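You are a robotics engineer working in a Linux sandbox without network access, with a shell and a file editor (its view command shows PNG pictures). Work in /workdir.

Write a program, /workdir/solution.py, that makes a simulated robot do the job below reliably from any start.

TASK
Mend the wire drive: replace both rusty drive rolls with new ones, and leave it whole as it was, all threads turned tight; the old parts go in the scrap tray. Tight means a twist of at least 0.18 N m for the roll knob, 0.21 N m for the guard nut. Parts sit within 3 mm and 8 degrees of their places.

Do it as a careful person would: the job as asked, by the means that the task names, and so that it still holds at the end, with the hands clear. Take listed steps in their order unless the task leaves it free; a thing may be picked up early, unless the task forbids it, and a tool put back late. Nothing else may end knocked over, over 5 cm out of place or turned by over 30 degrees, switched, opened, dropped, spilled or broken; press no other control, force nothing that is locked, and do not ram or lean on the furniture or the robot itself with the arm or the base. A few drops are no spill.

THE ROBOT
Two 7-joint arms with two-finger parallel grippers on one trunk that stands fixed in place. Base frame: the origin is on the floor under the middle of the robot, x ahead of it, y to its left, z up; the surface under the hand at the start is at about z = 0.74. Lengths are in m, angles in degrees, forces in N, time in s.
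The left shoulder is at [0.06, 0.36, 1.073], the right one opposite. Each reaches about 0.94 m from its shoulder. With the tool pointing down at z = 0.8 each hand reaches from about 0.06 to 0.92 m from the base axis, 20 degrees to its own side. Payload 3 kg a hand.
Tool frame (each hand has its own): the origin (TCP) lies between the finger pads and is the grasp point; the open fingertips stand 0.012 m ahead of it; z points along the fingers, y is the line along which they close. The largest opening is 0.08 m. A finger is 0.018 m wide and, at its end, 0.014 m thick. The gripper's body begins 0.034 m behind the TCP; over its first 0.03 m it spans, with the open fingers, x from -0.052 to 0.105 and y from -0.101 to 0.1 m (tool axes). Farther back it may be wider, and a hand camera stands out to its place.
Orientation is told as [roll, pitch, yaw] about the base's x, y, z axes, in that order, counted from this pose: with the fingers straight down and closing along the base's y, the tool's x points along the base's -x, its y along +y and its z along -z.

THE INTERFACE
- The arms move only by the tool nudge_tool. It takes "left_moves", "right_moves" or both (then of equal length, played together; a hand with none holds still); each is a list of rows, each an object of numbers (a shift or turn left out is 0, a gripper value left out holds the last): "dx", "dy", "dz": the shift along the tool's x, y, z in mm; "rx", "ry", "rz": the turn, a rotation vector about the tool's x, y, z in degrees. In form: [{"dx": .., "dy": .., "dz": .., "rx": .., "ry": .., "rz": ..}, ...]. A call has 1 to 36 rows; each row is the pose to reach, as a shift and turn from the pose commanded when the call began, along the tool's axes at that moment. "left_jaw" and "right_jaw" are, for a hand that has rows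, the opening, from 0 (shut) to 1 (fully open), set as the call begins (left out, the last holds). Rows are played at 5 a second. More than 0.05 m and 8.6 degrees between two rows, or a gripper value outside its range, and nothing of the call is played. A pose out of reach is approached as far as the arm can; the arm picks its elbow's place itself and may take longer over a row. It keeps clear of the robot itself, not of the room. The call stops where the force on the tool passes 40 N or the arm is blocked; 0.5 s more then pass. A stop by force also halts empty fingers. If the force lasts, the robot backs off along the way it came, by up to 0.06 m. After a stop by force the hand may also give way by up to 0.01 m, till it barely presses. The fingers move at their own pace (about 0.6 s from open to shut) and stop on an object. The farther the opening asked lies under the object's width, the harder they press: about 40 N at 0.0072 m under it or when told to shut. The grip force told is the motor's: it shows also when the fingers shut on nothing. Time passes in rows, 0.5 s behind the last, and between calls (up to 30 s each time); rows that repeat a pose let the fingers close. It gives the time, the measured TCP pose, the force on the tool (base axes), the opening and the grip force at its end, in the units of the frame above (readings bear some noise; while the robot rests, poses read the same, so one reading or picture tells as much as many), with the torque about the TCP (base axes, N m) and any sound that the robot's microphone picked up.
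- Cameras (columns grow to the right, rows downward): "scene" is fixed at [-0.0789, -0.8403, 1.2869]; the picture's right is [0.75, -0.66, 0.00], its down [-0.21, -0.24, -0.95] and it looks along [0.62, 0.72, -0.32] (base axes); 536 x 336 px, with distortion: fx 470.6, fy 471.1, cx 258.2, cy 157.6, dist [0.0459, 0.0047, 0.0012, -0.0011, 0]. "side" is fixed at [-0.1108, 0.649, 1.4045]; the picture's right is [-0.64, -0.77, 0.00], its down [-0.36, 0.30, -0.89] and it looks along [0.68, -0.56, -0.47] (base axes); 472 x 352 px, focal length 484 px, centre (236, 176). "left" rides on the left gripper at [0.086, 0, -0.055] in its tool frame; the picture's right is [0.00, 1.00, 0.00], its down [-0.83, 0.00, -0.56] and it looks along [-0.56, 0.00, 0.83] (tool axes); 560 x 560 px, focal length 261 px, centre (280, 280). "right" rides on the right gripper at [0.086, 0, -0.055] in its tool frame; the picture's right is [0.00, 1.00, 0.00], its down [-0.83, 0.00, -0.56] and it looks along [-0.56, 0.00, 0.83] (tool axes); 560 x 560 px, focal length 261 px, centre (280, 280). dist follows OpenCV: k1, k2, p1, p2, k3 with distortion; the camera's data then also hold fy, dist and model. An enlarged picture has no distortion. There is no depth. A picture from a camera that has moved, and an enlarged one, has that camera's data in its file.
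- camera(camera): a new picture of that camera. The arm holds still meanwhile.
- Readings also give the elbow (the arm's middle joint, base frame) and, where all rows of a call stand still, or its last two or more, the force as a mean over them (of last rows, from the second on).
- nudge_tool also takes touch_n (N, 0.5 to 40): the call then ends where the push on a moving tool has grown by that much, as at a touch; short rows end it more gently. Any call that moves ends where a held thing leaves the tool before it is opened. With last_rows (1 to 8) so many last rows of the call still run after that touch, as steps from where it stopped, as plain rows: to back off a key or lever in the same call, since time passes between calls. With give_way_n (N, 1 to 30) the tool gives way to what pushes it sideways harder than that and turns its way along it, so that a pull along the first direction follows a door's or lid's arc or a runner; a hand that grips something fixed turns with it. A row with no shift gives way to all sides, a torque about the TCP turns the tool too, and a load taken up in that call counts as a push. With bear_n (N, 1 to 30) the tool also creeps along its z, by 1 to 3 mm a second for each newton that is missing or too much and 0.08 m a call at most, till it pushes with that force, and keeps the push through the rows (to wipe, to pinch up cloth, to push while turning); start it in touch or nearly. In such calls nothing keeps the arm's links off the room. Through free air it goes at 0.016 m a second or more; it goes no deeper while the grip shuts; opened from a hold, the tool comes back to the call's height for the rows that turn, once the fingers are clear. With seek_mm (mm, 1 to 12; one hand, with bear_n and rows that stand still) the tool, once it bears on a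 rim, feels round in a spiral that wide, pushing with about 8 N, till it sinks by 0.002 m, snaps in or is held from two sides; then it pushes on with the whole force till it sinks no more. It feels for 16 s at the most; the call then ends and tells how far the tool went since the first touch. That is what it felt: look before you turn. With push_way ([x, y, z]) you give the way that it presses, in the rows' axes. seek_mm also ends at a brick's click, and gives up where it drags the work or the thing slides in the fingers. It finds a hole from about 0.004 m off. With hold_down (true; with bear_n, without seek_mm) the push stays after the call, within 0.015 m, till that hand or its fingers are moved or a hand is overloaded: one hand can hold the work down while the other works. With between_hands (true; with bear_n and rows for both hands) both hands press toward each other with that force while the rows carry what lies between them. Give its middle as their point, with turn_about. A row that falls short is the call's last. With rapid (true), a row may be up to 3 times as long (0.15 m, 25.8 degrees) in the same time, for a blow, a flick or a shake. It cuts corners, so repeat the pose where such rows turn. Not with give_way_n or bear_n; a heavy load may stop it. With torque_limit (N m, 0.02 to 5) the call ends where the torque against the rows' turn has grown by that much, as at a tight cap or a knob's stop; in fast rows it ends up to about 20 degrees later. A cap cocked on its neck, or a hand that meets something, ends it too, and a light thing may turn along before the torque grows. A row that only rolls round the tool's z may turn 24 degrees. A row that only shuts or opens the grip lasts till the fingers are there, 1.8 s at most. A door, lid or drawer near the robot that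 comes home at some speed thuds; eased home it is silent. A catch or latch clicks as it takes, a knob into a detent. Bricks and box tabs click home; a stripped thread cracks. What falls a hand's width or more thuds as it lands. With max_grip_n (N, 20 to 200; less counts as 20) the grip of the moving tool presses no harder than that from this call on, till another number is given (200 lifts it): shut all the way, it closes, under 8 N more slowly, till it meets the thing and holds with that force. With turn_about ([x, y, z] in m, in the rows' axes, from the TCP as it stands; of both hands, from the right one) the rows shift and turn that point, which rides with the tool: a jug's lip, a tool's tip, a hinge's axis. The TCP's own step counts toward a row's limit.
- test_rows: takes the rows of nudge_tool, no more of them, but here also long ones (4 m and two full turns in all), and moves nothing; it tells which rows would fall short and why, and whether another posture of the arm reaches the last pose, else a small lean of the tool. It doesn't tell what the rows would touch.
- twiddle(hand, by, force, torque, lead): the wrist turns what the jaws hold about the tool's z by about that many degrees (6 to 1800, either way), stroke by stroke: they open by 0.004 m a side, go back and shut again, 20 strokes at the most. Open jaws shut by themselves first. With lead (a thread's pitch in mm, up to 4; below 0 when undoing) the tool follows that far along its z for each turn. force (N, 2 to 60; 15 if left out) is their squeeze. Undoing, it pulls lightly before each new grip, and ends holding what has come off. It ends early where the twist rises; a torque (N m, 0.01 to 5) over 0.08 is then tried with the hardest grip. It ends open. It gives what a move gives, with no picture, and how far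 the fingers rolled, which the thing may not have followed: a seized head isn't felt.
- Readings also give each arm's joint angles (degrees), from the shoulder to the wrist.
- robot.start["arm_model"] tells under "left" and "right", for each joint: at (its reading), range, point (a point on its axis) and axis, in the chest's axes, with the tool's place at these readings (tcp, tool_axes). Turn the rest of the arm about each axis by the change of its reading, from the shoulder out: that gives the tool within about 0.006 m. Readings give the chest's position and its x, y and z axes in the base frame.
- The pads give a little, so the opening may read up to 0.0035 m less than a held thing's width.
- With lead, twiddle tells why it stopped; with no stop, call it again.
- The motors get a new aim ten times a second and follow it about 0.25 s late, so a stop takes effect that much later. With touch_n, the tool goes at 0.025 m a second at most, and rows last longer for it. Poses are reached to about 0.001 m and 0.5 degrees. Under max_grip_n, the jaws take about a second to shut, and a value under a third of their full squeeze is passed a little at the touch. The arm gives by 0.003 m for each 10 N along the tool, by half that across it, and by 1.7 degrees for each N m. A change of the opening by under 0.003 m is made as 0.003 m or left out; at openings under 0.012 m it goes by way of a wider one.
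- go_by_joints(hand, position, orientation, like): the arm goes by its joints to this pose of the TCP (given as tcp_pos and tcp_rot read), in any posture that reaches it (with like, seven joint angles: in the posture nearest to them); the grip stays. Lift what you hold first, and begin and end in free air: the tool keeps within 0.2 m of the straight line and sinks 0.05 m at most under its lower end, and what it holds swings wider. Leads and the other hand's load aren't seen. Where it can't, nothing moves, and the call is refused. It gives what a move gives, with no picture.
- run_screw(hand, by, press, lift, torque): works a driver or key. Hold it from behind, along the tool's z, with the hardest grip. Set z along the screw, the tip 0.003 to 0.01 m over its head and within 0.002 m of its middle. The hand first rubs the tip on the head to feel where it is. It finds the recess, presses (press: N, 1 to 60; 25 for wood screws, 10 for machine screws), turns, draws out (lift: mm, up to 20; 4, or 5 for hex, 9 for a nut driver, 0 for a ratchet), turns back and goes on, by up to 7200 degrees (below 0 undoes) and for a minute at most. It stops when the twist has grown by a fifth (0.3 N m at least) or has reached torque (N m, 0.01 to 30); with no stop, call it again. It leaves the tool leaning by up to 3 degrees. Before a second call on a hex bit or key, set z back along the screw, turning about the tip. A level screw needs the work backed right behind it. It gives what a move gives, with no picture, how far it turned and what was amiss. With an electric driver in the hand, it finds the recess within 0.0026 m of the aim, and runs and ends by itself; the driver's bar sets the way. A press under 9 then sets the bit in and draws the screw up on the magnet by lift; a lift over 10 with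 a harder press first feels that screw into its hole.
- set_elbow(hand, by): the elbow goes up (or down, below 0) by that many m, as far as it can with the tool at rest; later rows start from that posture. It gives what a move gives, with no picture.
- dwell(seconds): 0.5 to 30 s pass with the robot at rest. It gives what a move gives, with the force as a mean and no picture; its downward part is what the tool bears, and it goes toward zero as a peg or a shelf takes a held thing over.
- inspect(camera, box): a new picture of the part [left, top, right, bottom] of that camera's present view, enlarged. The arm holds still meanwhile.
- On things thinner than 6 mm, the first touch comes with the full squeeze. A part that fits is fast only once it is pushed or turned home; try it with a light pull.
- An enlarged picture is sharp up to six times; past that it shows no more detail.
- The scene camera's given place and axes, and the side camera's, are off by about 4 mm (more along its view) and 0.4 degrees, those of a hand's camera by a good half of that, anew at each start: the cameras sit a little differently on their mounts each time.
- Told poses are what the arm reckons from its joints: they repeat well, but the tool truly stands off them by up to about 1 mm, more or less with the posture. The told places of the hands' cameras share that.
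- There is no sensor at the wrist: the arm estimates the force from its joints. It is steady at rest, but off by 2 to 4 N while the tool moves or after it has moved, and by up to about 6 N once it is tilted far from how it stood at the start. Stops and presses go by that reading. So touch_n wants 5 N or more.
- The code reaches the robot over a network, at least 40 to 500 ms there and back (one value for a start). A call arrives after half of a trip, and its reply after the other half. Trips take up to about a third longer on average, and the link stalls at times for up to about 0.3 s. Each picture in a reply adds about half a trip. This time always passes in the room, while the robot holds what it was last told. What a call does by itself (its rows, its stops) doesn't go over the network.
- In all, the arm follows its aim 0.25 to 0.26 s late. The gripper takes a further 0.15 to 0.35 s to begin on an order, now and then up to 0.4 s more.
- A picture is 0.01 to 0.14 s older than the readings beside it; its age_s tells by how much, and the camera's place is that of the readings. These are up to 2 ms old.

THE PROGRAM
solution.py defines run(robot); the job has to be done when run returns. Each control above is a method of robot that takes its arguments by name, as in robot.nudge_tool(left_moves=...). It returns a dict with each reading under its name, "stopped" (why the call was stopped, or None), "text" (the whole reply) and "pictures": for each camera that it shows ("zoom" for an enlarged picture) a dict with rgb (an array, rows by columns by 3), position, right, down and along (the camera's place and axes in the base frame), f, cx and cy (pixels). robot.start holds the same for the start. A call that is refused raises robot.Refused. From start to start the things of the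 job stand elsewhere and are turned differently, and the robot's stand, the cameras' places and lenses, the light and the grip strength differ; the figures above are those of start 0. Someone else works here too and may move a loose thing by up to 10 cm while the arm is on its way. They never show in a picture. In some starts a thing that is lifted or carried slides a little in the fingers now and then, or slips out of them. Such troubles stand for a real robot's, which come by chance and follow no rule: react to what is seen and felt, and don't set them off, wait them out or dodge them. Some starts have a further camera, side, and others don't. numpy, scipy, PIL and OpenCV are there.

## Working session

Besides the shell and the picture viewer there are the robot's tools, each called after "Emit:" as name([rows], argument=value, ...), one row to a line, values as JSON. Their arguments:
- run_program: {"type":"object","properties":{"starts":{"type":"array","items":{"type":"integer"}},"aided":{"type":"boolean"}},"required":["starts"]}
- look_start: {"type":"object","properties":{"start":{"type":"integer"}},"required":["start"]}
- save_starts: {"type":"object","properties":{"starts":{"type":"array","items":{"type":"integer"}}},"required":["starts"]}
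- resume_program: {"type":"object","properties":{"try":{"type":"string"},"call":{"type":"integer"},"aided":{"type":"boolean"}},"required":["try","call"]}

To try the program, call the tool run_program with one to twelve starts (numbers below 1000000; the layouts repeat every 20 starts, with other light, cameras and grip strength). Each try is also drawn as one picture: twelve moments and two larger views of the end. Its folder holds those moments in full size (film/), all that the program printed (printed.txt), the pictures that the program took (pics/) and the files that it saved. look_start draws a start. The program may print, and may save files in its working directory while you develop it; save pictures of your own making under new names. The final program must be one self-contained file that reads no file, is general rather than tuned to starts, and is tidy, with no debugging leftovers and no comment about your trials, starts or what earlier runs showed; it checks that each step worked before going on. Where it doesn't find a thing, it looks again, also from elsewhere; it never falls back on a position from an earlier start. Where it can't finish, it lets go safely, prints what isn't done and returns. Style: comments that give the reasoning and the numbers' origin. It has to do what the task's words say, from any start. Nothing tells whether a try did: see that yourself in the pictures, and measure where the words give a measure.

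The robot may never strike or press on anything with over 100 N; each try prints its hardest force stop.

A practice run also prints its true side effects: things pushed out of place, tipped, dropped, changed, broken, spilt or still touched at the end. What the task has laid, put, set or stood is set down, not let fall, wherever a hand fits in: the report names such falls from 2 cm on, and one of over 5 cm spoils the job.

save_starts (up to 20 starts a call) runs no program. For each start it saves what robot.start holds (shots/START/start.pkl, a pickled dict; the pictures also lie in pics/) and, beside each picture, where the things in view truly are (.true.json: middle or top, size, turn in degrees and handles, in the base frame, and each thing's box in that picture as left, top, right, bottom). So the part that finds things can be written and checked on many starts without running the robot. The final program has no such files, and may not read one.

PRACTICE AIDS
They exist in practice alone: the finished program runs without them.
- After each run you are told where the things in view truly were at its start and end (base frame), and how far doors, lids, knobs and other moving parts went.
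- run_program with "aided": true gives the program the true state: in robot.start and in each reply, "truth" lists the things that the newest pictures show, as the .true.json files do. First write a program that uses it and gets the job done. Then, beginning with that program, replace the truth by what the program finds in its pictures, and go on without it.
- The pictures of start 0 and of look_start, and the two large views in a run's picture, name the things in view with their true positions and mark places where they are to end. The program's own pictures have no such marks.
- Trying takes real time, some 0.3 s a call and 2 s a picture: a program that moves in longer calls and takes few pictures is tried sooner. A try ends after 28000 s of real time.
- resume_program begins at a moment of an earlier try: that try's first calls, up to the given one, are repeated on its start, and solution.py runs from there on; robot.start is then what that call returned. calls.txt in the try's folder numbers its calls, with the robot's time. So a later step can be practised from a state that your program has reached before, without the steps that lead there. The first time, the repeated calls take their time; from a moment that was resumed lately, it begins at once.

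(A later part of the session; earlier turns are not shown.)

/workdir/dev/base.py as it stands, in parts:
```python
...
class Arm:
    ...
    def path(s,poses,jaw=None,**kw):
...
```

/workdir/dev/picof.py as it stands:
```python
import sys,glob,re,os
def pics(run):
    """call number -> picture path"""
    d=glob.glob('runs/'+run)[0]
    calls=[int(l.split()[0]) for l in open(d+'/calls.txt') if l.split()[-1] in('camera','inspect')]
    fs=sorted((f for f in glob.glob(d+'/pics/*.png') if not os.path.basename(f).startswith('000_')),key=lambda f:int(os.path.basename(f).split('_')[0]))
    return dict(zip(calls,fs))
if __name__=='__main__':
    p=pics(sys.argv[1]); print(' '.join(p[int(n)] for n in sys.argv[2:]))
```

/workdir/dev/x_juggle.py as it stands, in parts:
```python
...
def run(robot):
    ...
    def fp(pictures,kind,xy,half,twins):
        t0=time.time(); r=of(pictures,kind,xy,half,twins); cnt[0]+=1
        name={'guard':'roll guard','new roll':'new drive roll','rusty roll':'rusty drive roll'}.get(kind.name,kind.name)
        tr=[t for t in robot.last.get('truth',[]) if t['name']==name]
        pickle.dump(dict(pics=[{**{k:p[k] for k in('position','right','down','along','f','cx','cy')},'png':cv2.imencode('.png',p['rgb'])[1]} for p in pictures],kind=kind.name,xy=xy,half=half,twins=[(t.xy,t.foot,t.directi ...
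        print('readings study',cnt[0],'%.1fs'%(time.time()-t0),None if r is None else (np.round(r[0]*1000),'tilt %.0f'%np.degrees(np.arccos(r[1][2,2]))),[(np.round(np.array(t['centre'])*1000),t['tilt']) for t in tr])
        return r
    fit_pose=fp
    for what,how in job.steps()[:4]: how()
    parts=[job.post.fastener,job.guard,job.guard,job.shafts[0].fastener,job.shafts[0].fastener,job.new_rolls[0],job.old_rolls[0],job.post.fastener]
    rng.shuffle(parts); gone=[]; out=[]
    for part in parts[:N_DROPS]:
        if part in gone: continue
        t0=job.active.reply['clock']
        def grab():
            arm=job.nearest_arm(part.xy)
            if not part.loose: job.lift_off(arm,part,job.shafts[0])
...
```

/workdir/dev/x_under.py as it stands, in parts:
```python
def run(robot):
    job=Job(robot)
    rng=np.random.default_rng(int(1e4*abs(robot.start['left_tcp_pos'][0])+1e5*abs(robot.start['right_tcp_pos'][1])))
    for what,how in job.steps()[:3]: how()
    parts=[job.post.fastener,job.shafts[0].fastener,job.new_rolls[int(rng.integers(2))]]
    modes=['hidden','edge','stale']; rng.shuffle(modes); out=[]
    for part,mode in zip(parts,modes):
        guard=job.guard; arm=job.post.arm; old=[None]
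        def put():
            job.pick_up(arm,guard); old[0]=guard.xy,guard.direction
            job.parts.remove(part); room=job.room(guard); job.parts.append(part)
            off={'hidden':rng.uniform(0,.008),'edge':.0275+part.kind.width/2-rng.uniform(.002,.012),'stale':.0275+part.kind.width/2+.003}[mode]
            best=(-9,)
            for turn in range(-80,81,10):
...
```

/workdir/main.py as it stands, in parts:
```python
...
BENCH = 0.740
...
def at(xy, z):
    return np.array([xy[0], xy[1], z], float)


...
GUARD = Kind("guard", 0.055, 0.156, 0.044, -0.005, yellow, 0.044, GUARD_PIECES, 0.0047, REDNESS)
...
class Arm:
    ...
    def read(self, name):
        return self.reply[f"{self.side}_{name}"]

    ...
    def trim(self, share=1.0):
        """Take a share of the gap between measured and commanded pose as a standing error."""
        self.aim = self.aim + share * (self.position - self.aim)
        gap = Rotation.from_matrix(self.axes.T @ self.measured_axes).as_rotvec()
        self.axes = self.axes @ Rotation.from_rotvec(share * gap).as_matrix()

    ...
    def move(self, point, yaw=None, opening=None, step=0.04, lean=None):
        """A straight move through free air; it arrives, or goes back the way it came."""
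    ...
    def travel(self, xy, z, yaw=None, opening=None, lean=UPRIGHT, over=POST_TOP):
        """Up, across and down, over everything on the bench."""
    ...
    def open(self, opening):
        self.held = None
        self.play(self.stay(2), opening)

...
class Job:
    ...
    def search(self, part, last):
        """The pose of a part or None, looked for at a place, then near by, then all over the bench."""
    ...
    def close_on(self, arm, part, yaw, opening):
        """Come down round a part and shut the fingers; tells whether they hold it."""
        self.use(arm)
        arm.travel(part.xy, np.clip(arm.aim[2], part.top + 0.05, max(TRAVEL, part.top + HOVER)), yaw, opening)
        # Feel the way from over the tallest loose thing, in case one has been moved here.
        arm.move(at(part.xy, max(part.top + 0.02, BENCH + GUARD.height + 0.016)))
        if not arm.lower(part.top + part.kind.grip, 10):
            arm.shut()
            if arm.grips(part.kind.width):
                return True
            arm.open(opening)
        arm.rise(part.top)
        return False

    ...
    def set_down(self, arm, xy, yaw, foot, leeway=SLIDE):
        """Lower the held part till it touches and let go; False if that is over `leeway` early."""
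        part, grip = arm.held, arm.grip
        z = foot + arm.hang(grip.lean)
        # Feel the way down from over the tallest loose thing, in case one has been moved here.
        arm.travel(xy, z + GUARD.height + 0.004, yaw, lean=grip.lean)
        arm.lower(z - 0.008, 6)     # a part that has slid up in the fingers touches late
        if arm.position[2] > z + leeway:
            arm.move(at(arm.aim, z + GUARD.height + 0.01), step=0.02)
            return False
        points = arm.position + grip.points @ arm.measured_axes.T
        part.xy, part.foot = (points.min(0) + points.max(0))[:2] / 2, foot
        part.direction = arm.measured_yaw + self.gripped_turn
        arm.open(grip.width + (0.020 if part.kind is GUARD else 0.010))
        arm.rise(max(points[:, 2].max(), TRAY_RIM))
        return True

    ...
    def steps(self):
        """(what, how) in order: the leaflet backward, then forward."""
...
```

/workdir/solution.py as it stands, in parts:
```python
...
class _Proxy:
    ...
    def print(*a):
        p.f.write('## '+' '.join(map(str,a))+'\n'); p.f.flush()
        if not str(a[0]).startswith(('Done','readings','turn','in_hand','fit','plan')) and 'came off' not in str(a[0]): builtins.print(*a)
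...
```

```bash
cd /workdir && python - <<'EOF'
s=open('main.py').read()
def rep(a,b):
    global s
    assert s.count(a)==1,(s.count(a),a)
    s=s.replace(a,b)
rep('''        # Feel the way from over the tallest loose thing, in case one has been moved here.
        arm.move(at(part.xy, max(part.top + 0.02, BENCH + GUARD.height + 0.016)))
''','''        # Feel the way from over the tallest loose thing, in case one has been moved here;
        # the fingertips stand 12 mm ahead, and as much again is left for a fast move's end.
        arm.move(at(part.xy, max(part.top + 0.02, BENCH + GUARD.height + 0.024)))
''')
rep('arm.travel(xy, z + GUARD.height + 0.004, yaw, lean=grip.lean)','arm.travel(xy, z + GUARD.height + 0.012, yaw, lean=grip.lean)')
rep('arm.move(at(arm.aim, z + GUARD.height + 0.01), step=0.02)','arm.move(at(arm.aim, z + GUARD.height + 0.012), step=0.02)')
open('main.py','w').write(s)
s=open('dev/x_under.py').read()
s=s.replace("job.steps()[:3]","job.steps()[:4]").replace("parts=[job.post.fastener,job.shafts[0].fastener,job.new_rolls[int(rng.integers(2))]]","parts=[job.shafts[0].fastener]*3+[job.new_rolls[int(rng.integers(2))]]").replace("rng.shuffle(modes); out","rng.shuffle(modes); modes.append('edge'); out")
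open('dev/x_under.py','w').write(s)
EOF
cat main.py dev/x_under.py dev/footer.py > solution.py; sed -n '/def close_on/,/return False/p' main.py
```

```text
    def close_on(self, arm, part, yaw, opening):
        """Come down round a part and shut the fingers; tells whether they hold it."""
        self.use(arm)
        arm.travel(part.xy, np.clip(arm.aim[2], part.top + 0.05, max(TRAVEL, part.top + HOVER)), yaw, opening)
        # Feel the way from over the tallest loose thing, in case one has been moved here;
        # the fingertips stand 12 mm ahead, and as much again is left for a fast move's end.
        arm.move(at(part.xy, max(part.top + 0.02, BENCH + GUARD.height + 0.024)))
        if not arm.lower(part.top + part.kind.grip, 10):
            arm.shut()
            if arm.grips(part.kind.width):
                return True
            arm.open(opening)
        arm.rise(part.top)
        return False
```

Emit:
run_program(starts=[3,6,10,14], aided=true)

```text
start 3: the program ran to its end; ended at 953 s after 414 calls; force stops 0; side effects: none; picture: runs/041_start3/film.png
truly, at the start (base frame, m): new drive roll middle [0.47, 0.163, 0.747], turned -19.0 degrees; new drive roll middle [0.556, -0.002, 0.747], turned -168.0 degrees; roll guard middle [0.666, -0.005, 0.812], turned -90.0 degrees; guard nut middle [0.666, -0.005, 0.844], turned -90.0 degrees; rusty drive roll middle [0.666, 0.034, 0.803], turned -90.0 degrees; rusty drive roll middle [0.666, -0.044, 0.803], turned -90.0 degrees; scrap tray top [0.646, -0.23, 0.744], turned -90.0 degrees; scrap tray middle [0.646, -0.23, 0.755], turned -90.0 degrees; star knob middle [0.686, -0.363, 0.753], turned -90.0 degrees; star knob middle [0.596, -0.363, 0.753], turned -90.0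 degrees; stop pin middle [0.65, -0.436, 0.775], turned -90.0 degrees; stop pin middle [0.712, -0.436, 0.775], turned -90.0 degrees; stop pin middle [0.588, -0.436, 0.775], turned -90.0 degrees; stop pin middle [0.774, -0.436, 0.775], turned -90.0 degrees; stop pin middle [0.65, -0.494, 0.775], turned -90.0 degrees; stop pin middle [0.712, -0.494, 0.775], turned -90.0 degrees
truly, at the end (base frame, m): new drive roll middle [0.47, 0.16, 0.747], turned 0.0 degrees; new drive roll middle [0.556, -0.002, 0.747], turned -168.0 degrees; roll guard middle [0.441, -0.06, 0.762], turned -90.0 degrees; roll knob middle [0.611, 0.17, 0.748], turned -45.0 degrees; roll knob middle [0.666, -0.044, 0.818], turned -90.0 degrees; guard nut middle [0.51, 0.069, 0.75], turned -135.0 degrees; rusty drive roll middle [0.666, 0.034, 0.803], turned -90.0 degrees; rusty drive roll middle [0.666, -0.044, 0.803], turned -90.0 degrees; scrap tray top [0.646, -0.23, 0.744], turned -90.0 degrees; stop pin middle [0.588, -0.494, 0.775], turned -90.0 degrees; stop pin middle [0.588, -0.436, 0.775], turned -90.0 degrees; stop pin middle [0.65, -0.494, 0.775], turned -90.0 degrees; stop pin middle [0.65, -0.436, 0.775], turned -90.0 degrees; star knob middle [0.596, -0.363, 0.753], turned -90.0 degrees
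Moving the guard out of the way.
[roll knob/hidden FAIL@284 the roll knob lies where no hand gets at it]; roll knob/stale:skipped; roll knob/edge:skipped; new roll/edge:340-410
real 604

start 6: the program ran to its end; ended at 1630 s after 788 calls; force stops 0; side effects: none; picture: runs/041_start6/film.png
truly, at the start (base frame, m): new drive roll middle [0.688, 0.3, 0.747], turned 90.0 degrees; new drive roll middle [0.598, 0.26, 0.747], turned -103.0 degrees; roll guard middle [0.666, 0.095, 0.812], turned -90.0 degrees; guard nut middle [0.666, 0.095, 0.844], turned -90.0 degrees; rusty drive roll middle [0.666, 0.134, 0.803], turned -90.0 degrees; rusty drive roll middle [0.666, 0.056, 0.803], turned -90.0 degrees; scrap tray top [0.646, -0.13, 0.744], turned -90.0 degrees; star knob middle [0.596, -0.263, 0.753], turned -90.0 degrees; stop pin middle [0.588, -0.336, 0.775], turned -90.0 degrees; scrap tray middle [0.646, -0.13, 0.755], turned -90.0 degrees; stop pin middle [0.65, -0.336, 0.775], turned -90.0 degrees; star knob middle [0.686, -0.263, 0.753], turned -90.0 degrees; stop pin middle [0.588, -0.394, 0.775], turned -90.0 degrees; stop pin middle [0.712, -0.336, 0.775], turned -90.0 degrees; stop pin middle [0.65, -0.394, 0.775], turned -90.0 degrees; stop pin middle [0.712, -0.394, 0.775], turned -90.0 degrees
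truly, at the end (base frame, m): new drive roll middle [0.688, 0.3, 0.747], turned 90.0 degrees; new drive roll middle [0.598, 0.26, 0.747], turned -103.0 degrees; roll guard middle [0.479, 0.302, 0.762], turned 91.0 degrees; roll knob middle [0.773, 0.27, 0.748], turned -29.0 degrees; roll knob middle [0.666, 0.056, 0.818], turned -90.0 degrees; guard nut middle [0.511, 0.099, 0.75], turned -85.0 degrees; rusty drive roll middle [0.666, 0.134, 0.803], turned -90.0 degrees; rusty drive roll middle [0.666, 0.056, 0.803], turned -90.0 degrees; scrap tray top [0.646, -0.13, 0.744], turned -90.0 degrees; stop pin middle [0.588, -0.394, 0.775], turned -90.0 degrees; stop pin middle [0.588, -0.336, 0.775], turned -90.0 degrees
Trying again, for the guard slipped out of the left hand.
Trying again, for the guard slipped out of the right hand.
The left hand could not set its part down: there is no bare place for the guard
[roll knob/stale FAIL@257 there is no bare place for the guard]; [roll knob/hidden FAIL@429 the guard is not to be found]; [roll knob/edge FAIL@602 the guard is not to be found]; [new roll/edge FAIL@779 the guard is not to be found]
real 1000

start 10: the program ran to its end; ended at 1223 s after 607 calls; force stops 0; side effects: none; picture: runs/041_start10/film.png
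truly, at the start (base frame, m): new drive roll middle [0.67, 0.137, 0.747], turned 31.0 degrees; new drive roll middle [0.51, -0.061, 0.747], turned 21.0 degrees; roll guard middle [0.716, -0.055, 0.812], turned -90.0 degrees; guard nut middle [0.716, -0.055, 0.844], turned -90.0 degrees; rusty drive roll middle [0.716, -0.016, 0.803], turned -90.0 degrees; rusty drive roll middle [0.716, -0.094, 0.803], turned -90.0 degrees; scrap tray top [0.696, -0.28, 0.744], turned -90.0 degrees; star knob middle [0.646, -0.413, 0.753], turned -90.0 degrees; stop pin middle [0.638, -0.486, 0.775], turned -90.0 degrees; scrap tray middle [0.696, -0.28, 0.755], turned -90.0 degrees; stop pin middle [0.638, -0.544, 0.775], turned -90.0 degrees; stop pin middle [0.7, -0.486, 0.775], turned -90.0 degrees; star knob middle [0.736, -0.413, 0.753], turned -90.0 degrees; wire drive leaflet middle [0.984, 0.007, 0.873], turned -89.0 degrees
truly, at the end (base frame, m): new drive roll middle [0.67, 0.137, 0.747], turned 31.0 degrees; new drive roll middle [0.51, -0.061, 0.747], turned 21.0 degrees; roll guard middle [0.63, 0.182, 0.762], turned -170.0 degrees; roll knob middle [0.54, 0.019, 0.748], turned -148.0 degrees; roll knob middle [0.716, -0.094, 0.818], turned -90.0 degrees; guard nut middle [0.599, 0.07, 0.75], turned -92.0 degrees; rusty drive roll middle [0.716, -0.016, 0.803], turned -90.0 degrees; rusty drive roll middle [0.716, -0.094, 0.803], turned -90.0 degrees; scrap tray top [0.696, -0.28, 0.744], turned -90.0 degrees; stop pin middle [0.638, -0.544, 0.775], turned -90.0 degrees; stop pin middle [0.638, -0.486, 0.775], turned -90.0 degrees; stop pin middle [0.7, -0.544, 0.775], turned -90.0 degrees
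Moving the guard out of the way.
Trying again, for the left hand can't get to [0.7  0.   0.99].
Trying again, for the left hand can't get to [0.765 0.053 0.903].
Trying again, for the left hand can't get to [0.783 0.096 0.903].
Trying again, for the left hand can't get to [0.783 0.096 0.903].
[roll knob/stale FAIL@291 the roll knob could not be put right]; roll knob/edge:356-428; [roll knob/hidden FAIL@551 the left hand can't get to [0.7  0.   0.99]]; [new roll/edge FAIL@599 the left hand can't get to [0.783 0.096 0.903]]
real 733

start 14: the program ran to its end; ended at 1354 s after 721 calls; force stops 0; side effects: none; picture: runs/041_start14/film.png
truly, at the start (base frame, m): new drive roll middle [0.712, 0.2, 0.747], turned -143.0 degrees; new drive roll middle [0.544, 0.084, 0.747], turned -3.0 degrees; roll guard middle [0.666, -0.005, 0.812], turned -90.0 degrees; guard nut middle [0.666, -0.005, 0.844], turned -90.0 degrees; rusty drive roll middle [0.666, 0.034, 0.803], turned -90.0 degrees; rusty drive roll middle [0.666, -0.044, 0.803], turned -90.0 degrees; scrap tray top [0.646, -0.23, 0.744], turned -90.0 degrees; star knob middle [0.596, -0.363, 0.753], turned -90.0 degrees; stop pin middle [0.588, -0.436, 0.775], turned -90.0 degrees; stop pin middle [0.65, -0.436, 0.775], turned -90.0 degrees; star knob middle [0.686, -0.363, 0.753], turned -90.0 degrees; scrap tray middle [0.646, -0.23, 0.755], turned -90.0 degrees; stop pin middle [0.712, -0.436, 0.775], turned -90.0 degrees; stop pin middle [0.588, -0.494, 0.775], turned -90.0 degrees; stop pin middle [0.65, -0.494, 0.775], turned -90.0 degrees; stop pin middle [0.774, -0.436, 0.775], turned -90.0 degrees
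truly, at the end (base frame, m): new drive roll middle [0.712, 0.2, 0.747], turned -143.0 degrees; new drive roll middle [0.5, 0.089, 0.747], turned -90.0 degrees; roll guard middle [0.439, -0.13, 0.762], turned -90.0 degrees; roll knob middle [0.609, 0.17, 0.748], turned -143.0 degrees; roll knob middle [0.666, -0.044, 0.818], turned -90.0 degrees; guard nut middle [0.51, 0.0, 0.75], turned -69.0 degrees; rusty drive roll middle [0.666, 0.034, 0.803], turned -90.0 degrees; rusty drive roll middle [0.666, -0.044, 0.803], turned -90.0 degrees; scrap tray top [0.646, -0.23, 0.744], turned -90.0 degrees; stop pin middle [0.588, -0.494, 0.775], turned -90.0 degrees; stop pin middle [0.588, -0.436, 0.775], turned -90.0 degrees; stop pin middle [0.65, -0.494, 0.775], turned -90.0 degrees; stop pin middle [0.65, -0.436, 0.775], turned -90.0 degrees; star knob middle [0.598, -0.365, 0.753], turned -92.0 degrees
Trying again, for the right hand can't get to [ 0.698 -0.543  0.903].
Moving the guard out of the way.
[roll knob/edge FAIL@349 the roll knob lies where no hand gets at it]; [roll knob/stale FAIL@611 the guard could not be put in its place]; roll knob/hidden:skipped; new roll/edge:654-717
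real 911
```

```bash
cd /workdir && for s in 3 14; do echo "=== $s"; grep -E "^## (fit|plan|Trying|readings|Moving|The |measure roll knob)" runs/041_start$s/log.txt | cut -c4-150 | sed 's/array//g; s/  */ /g' | head -48; done
```

```text
=== 3
The guard nut came off the post after 6.2 turns.
measure roll knob True [665.4 35.3] dir 0.0
The roll knob came off the left shaft after 6.3 turns.
readings CASE roll knob hidden 155
fit roll knob at [614. 100.]: None
fit roll knob at [724. 5.]: None
fit roll knob at [ 715. -125.]: None
fit roll knob at [644. 113.]: None
fit roll knob at [ 644. -123.]: None
fit roll knob at [684. 65.]: None
fit roll knob at [676. -2.]: None
fit roll knob at [741. 40.]: None
fit roll knob at [740. -50.]: None
fit roll knob at [ 597. -368.]: (([ 595., -362., 761.]), ([ 0.01, -0.07, 1. ]))
plan None
readings CASE new roll edge 340
fit new roll at [415. 119.]: (([469., 164., 748.]), ([-0.02, 0.01, 1. ]))
Moving the guard out of the way.
fit new roll at [469. 164.]: (([469., 164., 748.]), ([-0.01, -0.02, 1. ]))
=== 14
The guard nut came off the post after 6.2 turns.
measure roll knob True [666.1 34. ] dir 0.0
The roll knob came off the left shaft after 6.0 turns.
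readings CASE roll knob edge 153
fit roll knob at [674. 142.]: None
fit roll knob at [612. 169.]: None
fit roll knob at [661. 12.]: None
fit roll knob at [745. 14.]: None
fit roll knob at [709. -5.]: None
fit roll knob at [746. -75.]: None
fit roll knob at [703. 185.]: None
fit roll knob at [681. 38.]: None
fit roll knob at [646. 112.]: None
fit roll knob at [ 643. -121.]: None
fit roll knob at [722. -55.]: None
fit roll knob at [692. -79.]: None
fit roll knob at [ 692. -367.]: None
fit roll knob at [ 597. -367.]: (([ 596., -362., 761.]), ([-0.02, -0.04, 1. ]))
plan ('right', ([ 585., -355., 764.]), ([ -4., 55., 142.]), (0.0, 45.0))
fit roll knob at [ 596. -362.]: None
fit roll knob at [ 696. -362.]: None
Trying again, for the right hand can't get to [ 0.698 -0.543 0.903].
fit roll knob at [ 596. -362.]: (([ 598., -364., 761.]), ([-0.04, -0.03, 1. ]))
plan None
readings CASE new roll edge 654
fit new roll at [606. 50.]: (([545., 84., 747.]), ([-0.01, 0.01, 1. ]))
Moving the guard out of the way.
fit new roll at [545. 84.]: (([544., 84., 747.]), ([ 0., -0., 1.]))
```

```bash
cd /workdir && for s in 10 6; do echo "=== $s"; grep -nE "^## (fit|plan|Trying|readings|Moving|measure (roll knob|guard ))" runs/041_start$s/log.txt | cut -c1-150 | sed 's/## //; s/array//g; s/  */ /g' | head -$([ $s = 10 ] && echo 44 || echo 26); done
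```

```text
=== 10
19:measure guard nut True [716.5 -55.5] dir 0.0
23:measure guard nut True [716.5 -55.4] dir 0.0
81:measure roll knob True [716.5 -16.5] dir 0.0
137:measure guard True [ 550. -199.8] dir 89.7
151:readings CASE roll knob stale 141
164:measure roll knob False [538. 17.4] dir 89.2
176:fit roll knob at [538. 17.]: (([540., 20., 747.]), ([-0.11, 0.04, -0.99]))
177:plan ('left', ([537., 20., 756.]), ([ 2., -19., -4.]), (0.0, 55.0))
196:fit roll knob at [540. 20.]: (([540., 19., 747.]), ([-0.07, 0.04, -1. ]))
197:plan ('left', ([536., 16., 758.]), ([ 4., -22., 27.]), (0.0, 55.0))
216:fit roll knob at [540. 19.]: (([539., 19., 747.]), ([-0.07, 0.04, -1. ]))
217:plan ('left', ([541., 24., 758.]), ([ -5., -23., -99.]), (0.0, 55.0))
236:fit roll knob at [539. 19.]: (([539., 19., 747.]), ([-0.07, 0.03, -1. ]))
237:plan ('right', ([544., 15., 757.]), ([ 2., -29., 133.]), (0.0, 55.0))
252:fit roll knob at [539. 19.]: (([540., 20., 747.]), ([-0.04, 0.03, -1. ]))
253:plan ('left', ([538., 15., 758.]), ([ 3., -25., 57.]), (0.0, 55.0))
272:fit roll knob at [540. 20.]: (([540., 19., 747.]), ([-0.08, 0.03, -1. ]))
273:plan ('left', ([543., 14., 758.]), ([ -6., 53., -74.]), (0.0, -30.0))
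292:fit roll knob at [540. 19.]: (([540., 19., 746.]), ([-0.03, 0.02, -1. ]))
293:plan ('left', ([544., 22., 757.]), ([ -2., -26., -146.]), (0.0, 55.0))
313:fit roll knob at [540. 19.]: (([540., 20., 746.]), ([-0.02, 0.02, -1. ]))
314:plan ('right', ([539., 14., 757.]), ([ 1., -26., 83.]), (0.0, 55.0))
327:measure guard False [479.1 144.3] dir 69.4
345:fit guard at [479. 144.]: (([515., 69., 762.]), ([0., 0., 1.]))
346:plan ('left', ([515., 69., 779.]), ([ -0., -0., -110.]), (0.0, 0.0))
372:fit guard at [450. 80.]: (([449., 81., 764.]), ([ 0.07, -0. , 1. ]))
376:measure guard True [450.7 79.6] dir -90.7
390:readings CASE roll knob edge 356
408:fit roll knob at [609. 11.]: (([538., 20., 752.]), ([-0.47, -0.14, -0.87]))
409:Moving the guard out of the way.
413:measure guard True [491.3 25.5] dir -151.2
436:fit roll knob at [538. 20.]: (([539., 19., 750.]), ([0., 0., 1.]))
457:measure roll knob True [539.7 20.9] dir 103.2
474:measure guard True [ 429.8 -170.6] dir -91.1
488:readings CASE roll knob hidden 446
498:fit roll knob at [493. -31.]: None
509:fit roll knob at [ 691. -174.]: None
528:Trying again, for the left hand can't get to [0.7 0. 0.99].
540:fit roll knob at [493. -31.]: None
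557:Trying again, for the left hand can't get to [0.765 0.053 0.903].
570:fit roll knob at [493. -31.]: None
582:fit roll knob at [ 694. -171.]: None
610:measure guard True [543. 22.8] dir -40.8
624:readings CASE new roll edge 573
=== 6
20:measure guard nut True [665.3 94.9] dir 0.0
24:measure guard nut True [665.1 95.1] dir 0.0
82:measure roll knob True [665.3 133.9] dir 0.0
140:measure guard True [509.2 -40.6] dir -89.3
149:Trying again, for the guard slipped out of the left hand.
167:fit guard at [509. -40.]: (([397., -52., 762.]), ([ 0.01, 0. , -1. ]))
168:plan ('right', ([ 400., -125., 764.]), ([ -0., -25., 92.]), (0.0, 65.0))
196:fit guard at [ 430. -122.]: (([ 430., -122., 818.]), ([ 0.01, -1. , 0. ]))
197:plan ('right', ([ 430., -124., 892.]), ([ 0., -35., 91.]), (0.0, 55.0))
207:Trying again, for the guard slipped out of the right hand.
229:fit guard at [ 430. -123.]: (([ 521., -228., 762.]), ([ 0., 0., -1.]))
230:plan ('right', ([ 471., -175., 764.]), ([ -0., 25., 133.]), (0.0, -65.0))
259:fit guard at [ 470. -178.]: (([ 470., -178., 818.]), ([0., 1., 0.]))
260:plan ('left', ([ 469., -176., 892.]), ([ 0., -35., -90.]), (0.0, 55.0))
294:fit guard at [ 470. -178.]: None
311:fit guard at [ 568. -365.]: None
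320:fit guard at [ 615. -350.]: None
340:fit guard at [738. -9.]: None
352:fit guard at [700. -10.]: None
361:fit guard at [ 848. -112.]: None
370:fit guard at [929. 57.]: None
379:fit guard at [864. 185.]: None
392:fit guard at [700. 191.]: None
409:fit guard at [ 718. -340.]: None
428:fit guard at [ 660. -348.]: None
437:fit guard at [ 590. -408.]: None
```

```bash
cd /workdir && f=runs/041_start6/log.txt; sed -n '260,293p' $f | grep -v "inspect\|camera" | sed 's/move\/follow\/<genexpr>/mv/; s/STOP\[stopped in row [0-9]* ([a-z]* hand): /[/' | cut -c1-170 | head -20; echo; f=runs/041_start10/log.txt; sed -n '515,528p' $f | sed 's/move\/follow\/<genexpr>/mv/' | cut -c1-330
```

```text
## plan ('left', array([ 469., -176.,  892.]), array([  0., -35., -90.]), (0.0, 55.0))
242 552s L mv  p530.1,-183.5,940.0 r-0.2,-0.2,175.1 F-0,-1,0 Tz-0.09 o80.1/0  
243 557s L mv {'left_jaw': 0.863} p469.5,-175.7,939.3 r-0.1,-35.2,-90.3 F1,-1,-1 Tz-0.26 o68.9/0  
244 560s L recover/fetch/feel {'touch_n': 10} p469.4,-176.9,916.3 r0.3,-34.8,-90.6 F2,-1,0 Tz-0.21 o68.9/0  
245 563s L recover/fetch/feel {'touch_n': 10} p469.7,-176.7,892.0 r0.3,-34.8,-90.6 F1,-0,-1 Tz-0.28 o68.9/0  
246 565s L recover/fetch/shut {'left_jaw': 0.0} p469.6,-176.7,892.2 r0.3,-34.8,-90.6 F1,0,-1 Tz-0.27 o54.9/37   <roll_guard 470,-178,818 y-26 t90>
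247 568s L recover/fetch/feel {'touch_n': 15} p469.5,-176.9,917.0 r0.3,-34.8,-90.6 F1,0,-4 Tz-0.32 o54.9/37   <roll_guard 470,-178,843 y-36 t90>
248 571s L mv  p469.4,-176.4,1015.8 r0.3,-34.8,-90.6 F1,0,-1 Tz-0.25 o54.9/37   <roll_guard 470,-177,941 y-37 t90>
249 575s L mv  p429.7,19.6,1016.6 r0.1,54.9,-89.0 F2,-1,1 Tz0.18 o54.9/37   <roll_guard 429,94,1016 y91 t1>
250 577s L mv  p429.5,20.4,818.5 r0.1,54.8,-88.9 F1,3,3 Tz0.18 o54.9/37   <roll_guard 428,95,817 y91 t1>
251 580s L set_down/lower/feel {'touch_n': 6} p430.0,20.1,786.1 r0.2,55.0,-88.9 F1,2,3 Tz0.15 o54.9/36 [touch]  <roll_guard 429,92,762 y91 t0>
252 581s L mv  p429.7,19.9,819.0 r0.1,54.8,-89.0 F1,1,1 Tz0.07 o54.9/37   <roll_guard 429,92,795 y91 t0>
253 584s L mv  p430.1,19.5,903.3 r-0.2,55.3,-89.6 F1,2,0 Tz-0.02 o54.9/36   <roll_guard 430,92,880 y91 t0>
254 586s L mv  p479.5,229.7,903.0 r-0.2,55.3,-89.6 F1,1,0 Tz0.07 o54.9/36   <roll_guard 479,302,879 y91 t0>
255 588s L mv  p479.6,229.6,819.1 r-0.3,54.8,-89.5 F2,1,3 Tz0.25 o54.9/36   <roll_guard 479,302,795 y91 t0>
256 590s L set_down/lower/feel {'touch_n': 6} p480.1,229.9,786.2 r0.3,55.0,-88.7 F1,2,3 Tz0.12 o54.9/36 [touch]  <roll_guard 479,302,762 y91 t0>
257 592s L mv  p480.1,230.0,819.5 r0.2,54.9,-88.8 F1,1,0 Tz0.11 o54.9/37  
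## The left hand could not set its part down: there is no bare place for the guard
258 597s L stand_clear/lower/feel {'touch_n': 6} p480.0,230.1,786.3 r0.3,55.0,-88.7 F1,1,3 Tz0.23 o54.9/37 [touch] 
259 598s L run/stand_clear/open {'left_jaw': 0.786} p480.0,230.1,786.3 r0.3,55.0,-88.7 F1,1,3 Tz0.21 o62.7/0  

471 976s L mv  p392.0,68.9,988.6 r0.2,-0.1,0.0 F-2,1,0 Tz0.16 o80.0/0  
472 979s L mv  p360.7,580.7,1068.2 r-0.2,0.1,-0.1 F-1,0,-1 Tz-0.18 o80.0/0  
473 983s R mv {'right_jaw': 1.0} p392.3,-130.9,991.1 r0.0,0.0,0.0 F-2,-1,-2 Tz0.19 o79.8/0  
474 R recover/locate/search/look camera
475 984s R mv  p392.4,-131.3,991.2 r0.1,0.0,0.0 F-2,-1,-2 Tz0.19 o79.8/0  
476 987s R mv  p360.4,-581.1,1070.1 r0.0,0.0,-0.1 F-2,-1,-1 Tz0.17 o79.8/0  
477 991s L mv {'left_jaw': 1.0} p500.1,-0.1,990.0 r0.0,0.2,-0.1 F-0,2,0 Tz-0.18 o80.0/0  
478 L recover/locate/search/look camera
479 994s L mv {'left_jaw': 1.0} p681.7,0.2,990.9 r0.0,0.1,-0.1 F-1,1,-1 Tz0.07 o80.0/0  
480 996s L mv {'left_jaw': 1.0} p682.3,1.4,989.6 r0.0,0.1,-0.1 F-1,2,1 Tz-0.03 o80.0/0  
481 996s L mv {'left_jaw': 1.0} p682.9,0.7,989.5 r0.0,0.1,-0.2 F-1,2,1 Tz-0.04 o80.0/0  
482 997s L mv {'left_jaw': 1.0} p684.6,1.9,990.2 r-0.3,-0.2,0.2 F-1,2,-1 Tz-0.17 o80.0/0  
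483 999s L mv  p500.0,-0.3,990.1 r0.1,-0.1,0.1 F0,0,1 Tz0.06 o80.0/0  
## Trying again, for the left hand can't get to [0.7  0.   0.99].
```

```bash
cd /workdir && grep -nE "^## (fit|plan|Trying|readings|Moving|measure)" runs/041_start6/log.txt | cut -c1-150 | sed 's/## //; s/array//g; s/  */ /g' | sed -n '27,30p'; python - <<'EOF'
import sys; sys.path.insert(0,'dev')
from picof import pics
import re
p=pics('041_start6')
L=open('runs/041_start6/log.txt').read().split('\n')
prev=None
for l in L:
    m=re.match(r'(\d+) ',l)
    if m and 262<int(m[1])<430:
        if l.endswith('camera') or ' camera ' in l: print(m[1],prev,p[int(m[1])][-14:],end=' | ')
        mm=re.search(r' p([-\d.]+),([-\d.]+)',l)
        if mm: prev=mm[1][:-2]+','+mm[2][:-2]
EOF
cat > dev/x_post.py <<'EOF'


def run(robot):
    arm=Arm(robot,'left')
    print('joints',arm.read('joint angles'),'elbow',arm.read('elbow'))
    print([(j['range']) for j in robot.start['arm_model']['left']['joints']] if 'arm_model' in robot.start else list(robot.start))
    arm.move(np.array([.36,.58,1.07]),0.); print('rest',arm.read('joint angles'),arm.read('elbow'))
    r=robot.go_by_joints(hand='left',position=[.36,.58,1.07],orientation=[0,0,0],like=[15.6,-7.9,4.9,131.3,0.9,56.7,20.0]); arm.reply=r; print(r['stopped'],r['clock'],arm.read('joint angles'),arm.read('elbow'),arm.position,arm.read('tcp_rot'))
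    arm.trim()
    arm.move(np.array([.5,0,.99]),0.); print(arm.read('joint angles'))
    arm.move(np.array([.74,0,.99]),0.); print(arm.position,arm.read('joint angles'))
EOF
cat main.py dev/x_post.py > solution.py
```

```text
446:fit guard at [ 657. -410.]: None
455:fit guard at [ 726. -409.]: None
464:fit guard at [ 794. -380.]: None
479:fit guard at [ 470. -178.]: None
278 469,-177 /327_right.png | 302 369,-78 /352_right.png | 304 370,-277 /354_right.png | 308 499,0 s/358_left.png | 319 700,-0 s/370_left.png | 353 499,250 s/406_left.png | 355 700,250 s/408_left.png | 368 499,-249 /421_right.png | 385 699,-250 /439_right.png | 
```

Emit:
resume_program(try="041_start10", call=483, aided=true)

```text
start 10: the program crashed; ended at 999 s after 0 calls; force stops 0; side effects: none; picture: runs/042_start10/film.png
truly, at the start (base frame, m): new drive roll middle [0.67, 0.137, 0.747], turned 31.0 degrees; new drive roll middle [0.51, -0.061, 0.747], turned 21.0 degrees; roll guard middle [0.716, -0.055, 0.812], turned -90.0 degrees; guard nut middle [0.716, -0.055, 0.844], turned -90.0 degrees; rusty drive roll middle [0.716, -0.016, 0.803], turned -90.0 degrees; rusty drive roll middle [0.716, -0.094, 0.803], turned -90.0 degrees; scrap tray top [0.696, -0.28, 0.744], turned -90.0 degrees; star knob middle [0.646, -0.413, 0.753], turned -90.0 degrees; stop pin middle [0.638, -0.486, 0.775], turned -90.0 degrees; scrap tray middle [0.696, -0.28, 0.755], turned -90.0 degrees; stop pin middle [0.638, -0.544, 0.775], turned -90.0 degrees; stop pin middle [0.7, -0.486, 0.775], turned -90.0 degrees; star knob middle [0.736, -0.413, 0.753], turned -90.0 degrees; wire drive leaflet middle [0.984, 0.007, 0.873], turned -89.0 degrees
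truly, at the end (base frame, m): new drive roll middle [0.67, 0.137, 0.747], turned 31.0 degrees; new drive roll middle [0.51, -0.061, 0.747], turned 21.0 degrees; roll guard middle [0.542, 0.024, 0.762], turned -40.0 degrees; roll knob middle [0.54, 0.019, 0.748], turned -148.0 degrees; roll knob middle [0.716, -0.094, 0.818], turned -90.0 degrees; guard nut middle [0.599, 0.07, 0.75], turned -92.0 degrees; rusty drive roll middle [0.716, -0.016, 0.803], turned -90.0 degrees; rusty drive roll middle [0.716, -0.094, 0.803], turned -90.0 degrees; scrap tray top [0.696, -0.28, 0.744], turned -90.0 degrees; stop pin middle [0.638, -0.544, 0.775], turned -90.0 degrees; stop pin middle [0.638, -0.486, 0.775], turned -90.0 degrees; scrap tray middle [0.696, -0.28, 0.755], turned -90.0 degrees; stop pin middle [0.7, -0.544, 0.775], turned -90.0 degrees
joints [147.1, -75.1, -81.8, 114.0, -73.2, 91.3, 82.4] elbow [0.3578, 0.456, 1.165]
Traceback (most recent call last):
  File "solution.py", line 1661, in run
    print([(j['range']) for j in robot.start['arm_model']['left']['joints']] if 'arm_model' in robot.start else list(robot.start))
                                 ~~~~~~~~~~~~~~~~~~~~~~~~~~~~~~~~^^^^^^^^^^
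KeyError: 'joints'
```

```bash
cd /workdir && sed -i "/arm_model/d" dev/x_post.py && cat main.py dev/x_post.py > solution.py
```

```text
(no output)
```

Emit:
resume_program(try="041_start10", call=483, aided=true)

```text
start 10: the program ran to its end; ended at 1013 s after 5 calls; force stops 0; side effects: none; picture: runs/043_start10/film.png
truly, at the start (base frame, m): new drive roll middle [0.67, 0.137, 0.747], turned 31.0 degrees; new drive roll middle [0.51, -0.061, 0.747], turned 21.0 degrees; roll guard middle [0.716, -0.055, 0.812], turned -90.0 degrees; guard nut middle [0.716, -0.055, 0.844], turned -90.0 degrees; rusty drive roll middle [0.716, -0.016, 0.803], turned -90.0 degrees; rusty drive roll middle [0.716, -0.094, 0.803], turned -90.0 degrees; scrap tray top [0.696, -0.28, 0.744], turned -90.0 degrees; star knob middle [0.646, -0.413, 0.753], turned -90.0 degrees; stop pin middle [0.638, -0.486, 0.775], turned -90.0 degrees; scrap tray middle [0.696, -0.28, 0.755], turned -90.0 degrees; stop pin middle [0.638, -0.544, 0.775], turned -90.0 degrees; stop pin middle [0.7, -0.486, 0.775], turned -90.0 degrees; star knob middle [0.736, -0.413, 0.753], turned -90.0 degrees; wire drive leaflet middle [0.984, 0.007, 0.873], turned -89.0 degrees
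truly, at the end (base frame, m): new drive roll middle [0.67, 0.137, 0.747], turned 31.0 degrees; new drive roll middle [0.51, -0.061, 0.747], turned 21.0 degrees; roll guard middle [0.542, 0.024, 0.762], turned -40.0 degrees; roll knob middle [0.54, 0.019, 0.748], turned -148.0 degrees; roll knob middle [0.716, -0.094, 0.818], turned -90.0 degrees; guard nut middle [0.599, 0.07, 0.75], turned -92.0 degrees; rusty drive roll middle [0.716, -0.016, 0.803], turned -90.0 degrees; rusty drive roll middle [0.716, -0.094, 0.803], turned -90.0 degrees; scrap tray top [0.696, -0.28, 0.744], turned -90.0 degrees; wire drive leaflet middle [0.984, 0.007, 0.873], turned -89.0 degrees; scrap tray middle [0.696, -0.28, 0.755], turned -90.0 degrees; stop pin middle [0.638, -0.544, 0.775], turned -90.0 degrees; stop pin middle [0.638, -0.486, 0.775], turned -90.0 degrees; stop pin middle [0.7, -0.544, 0.775], turned -90.0 degrees
joints [147.1, -75.1, -81.8, 114.0, -73.2, 91.3, 82.4] elbow [0.3578, 0.456, 1.165]
rest [46.7, -81.3, -58.7, 143.0, -59.3, 100.9, 15.2] [-0.099, 0.631, 1.1628]
None 1005.2 [-0.3, -37.1, -32.7, 148.5, -21.1, 65.6, -18.6] [-0.0752, 0.404, 1.3672] [0.36   0.58   1.0701] [0.0, 0.1, -0.3]
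[28.9, 8.9, 10.6, 120.0, -2.2, 51.4, 40.9]
[7.400e-01 9.000e-04 9.898e-01] [25.8, 47.9, 3.5, 58.2, -2.8, 74.1, 29.1]
```

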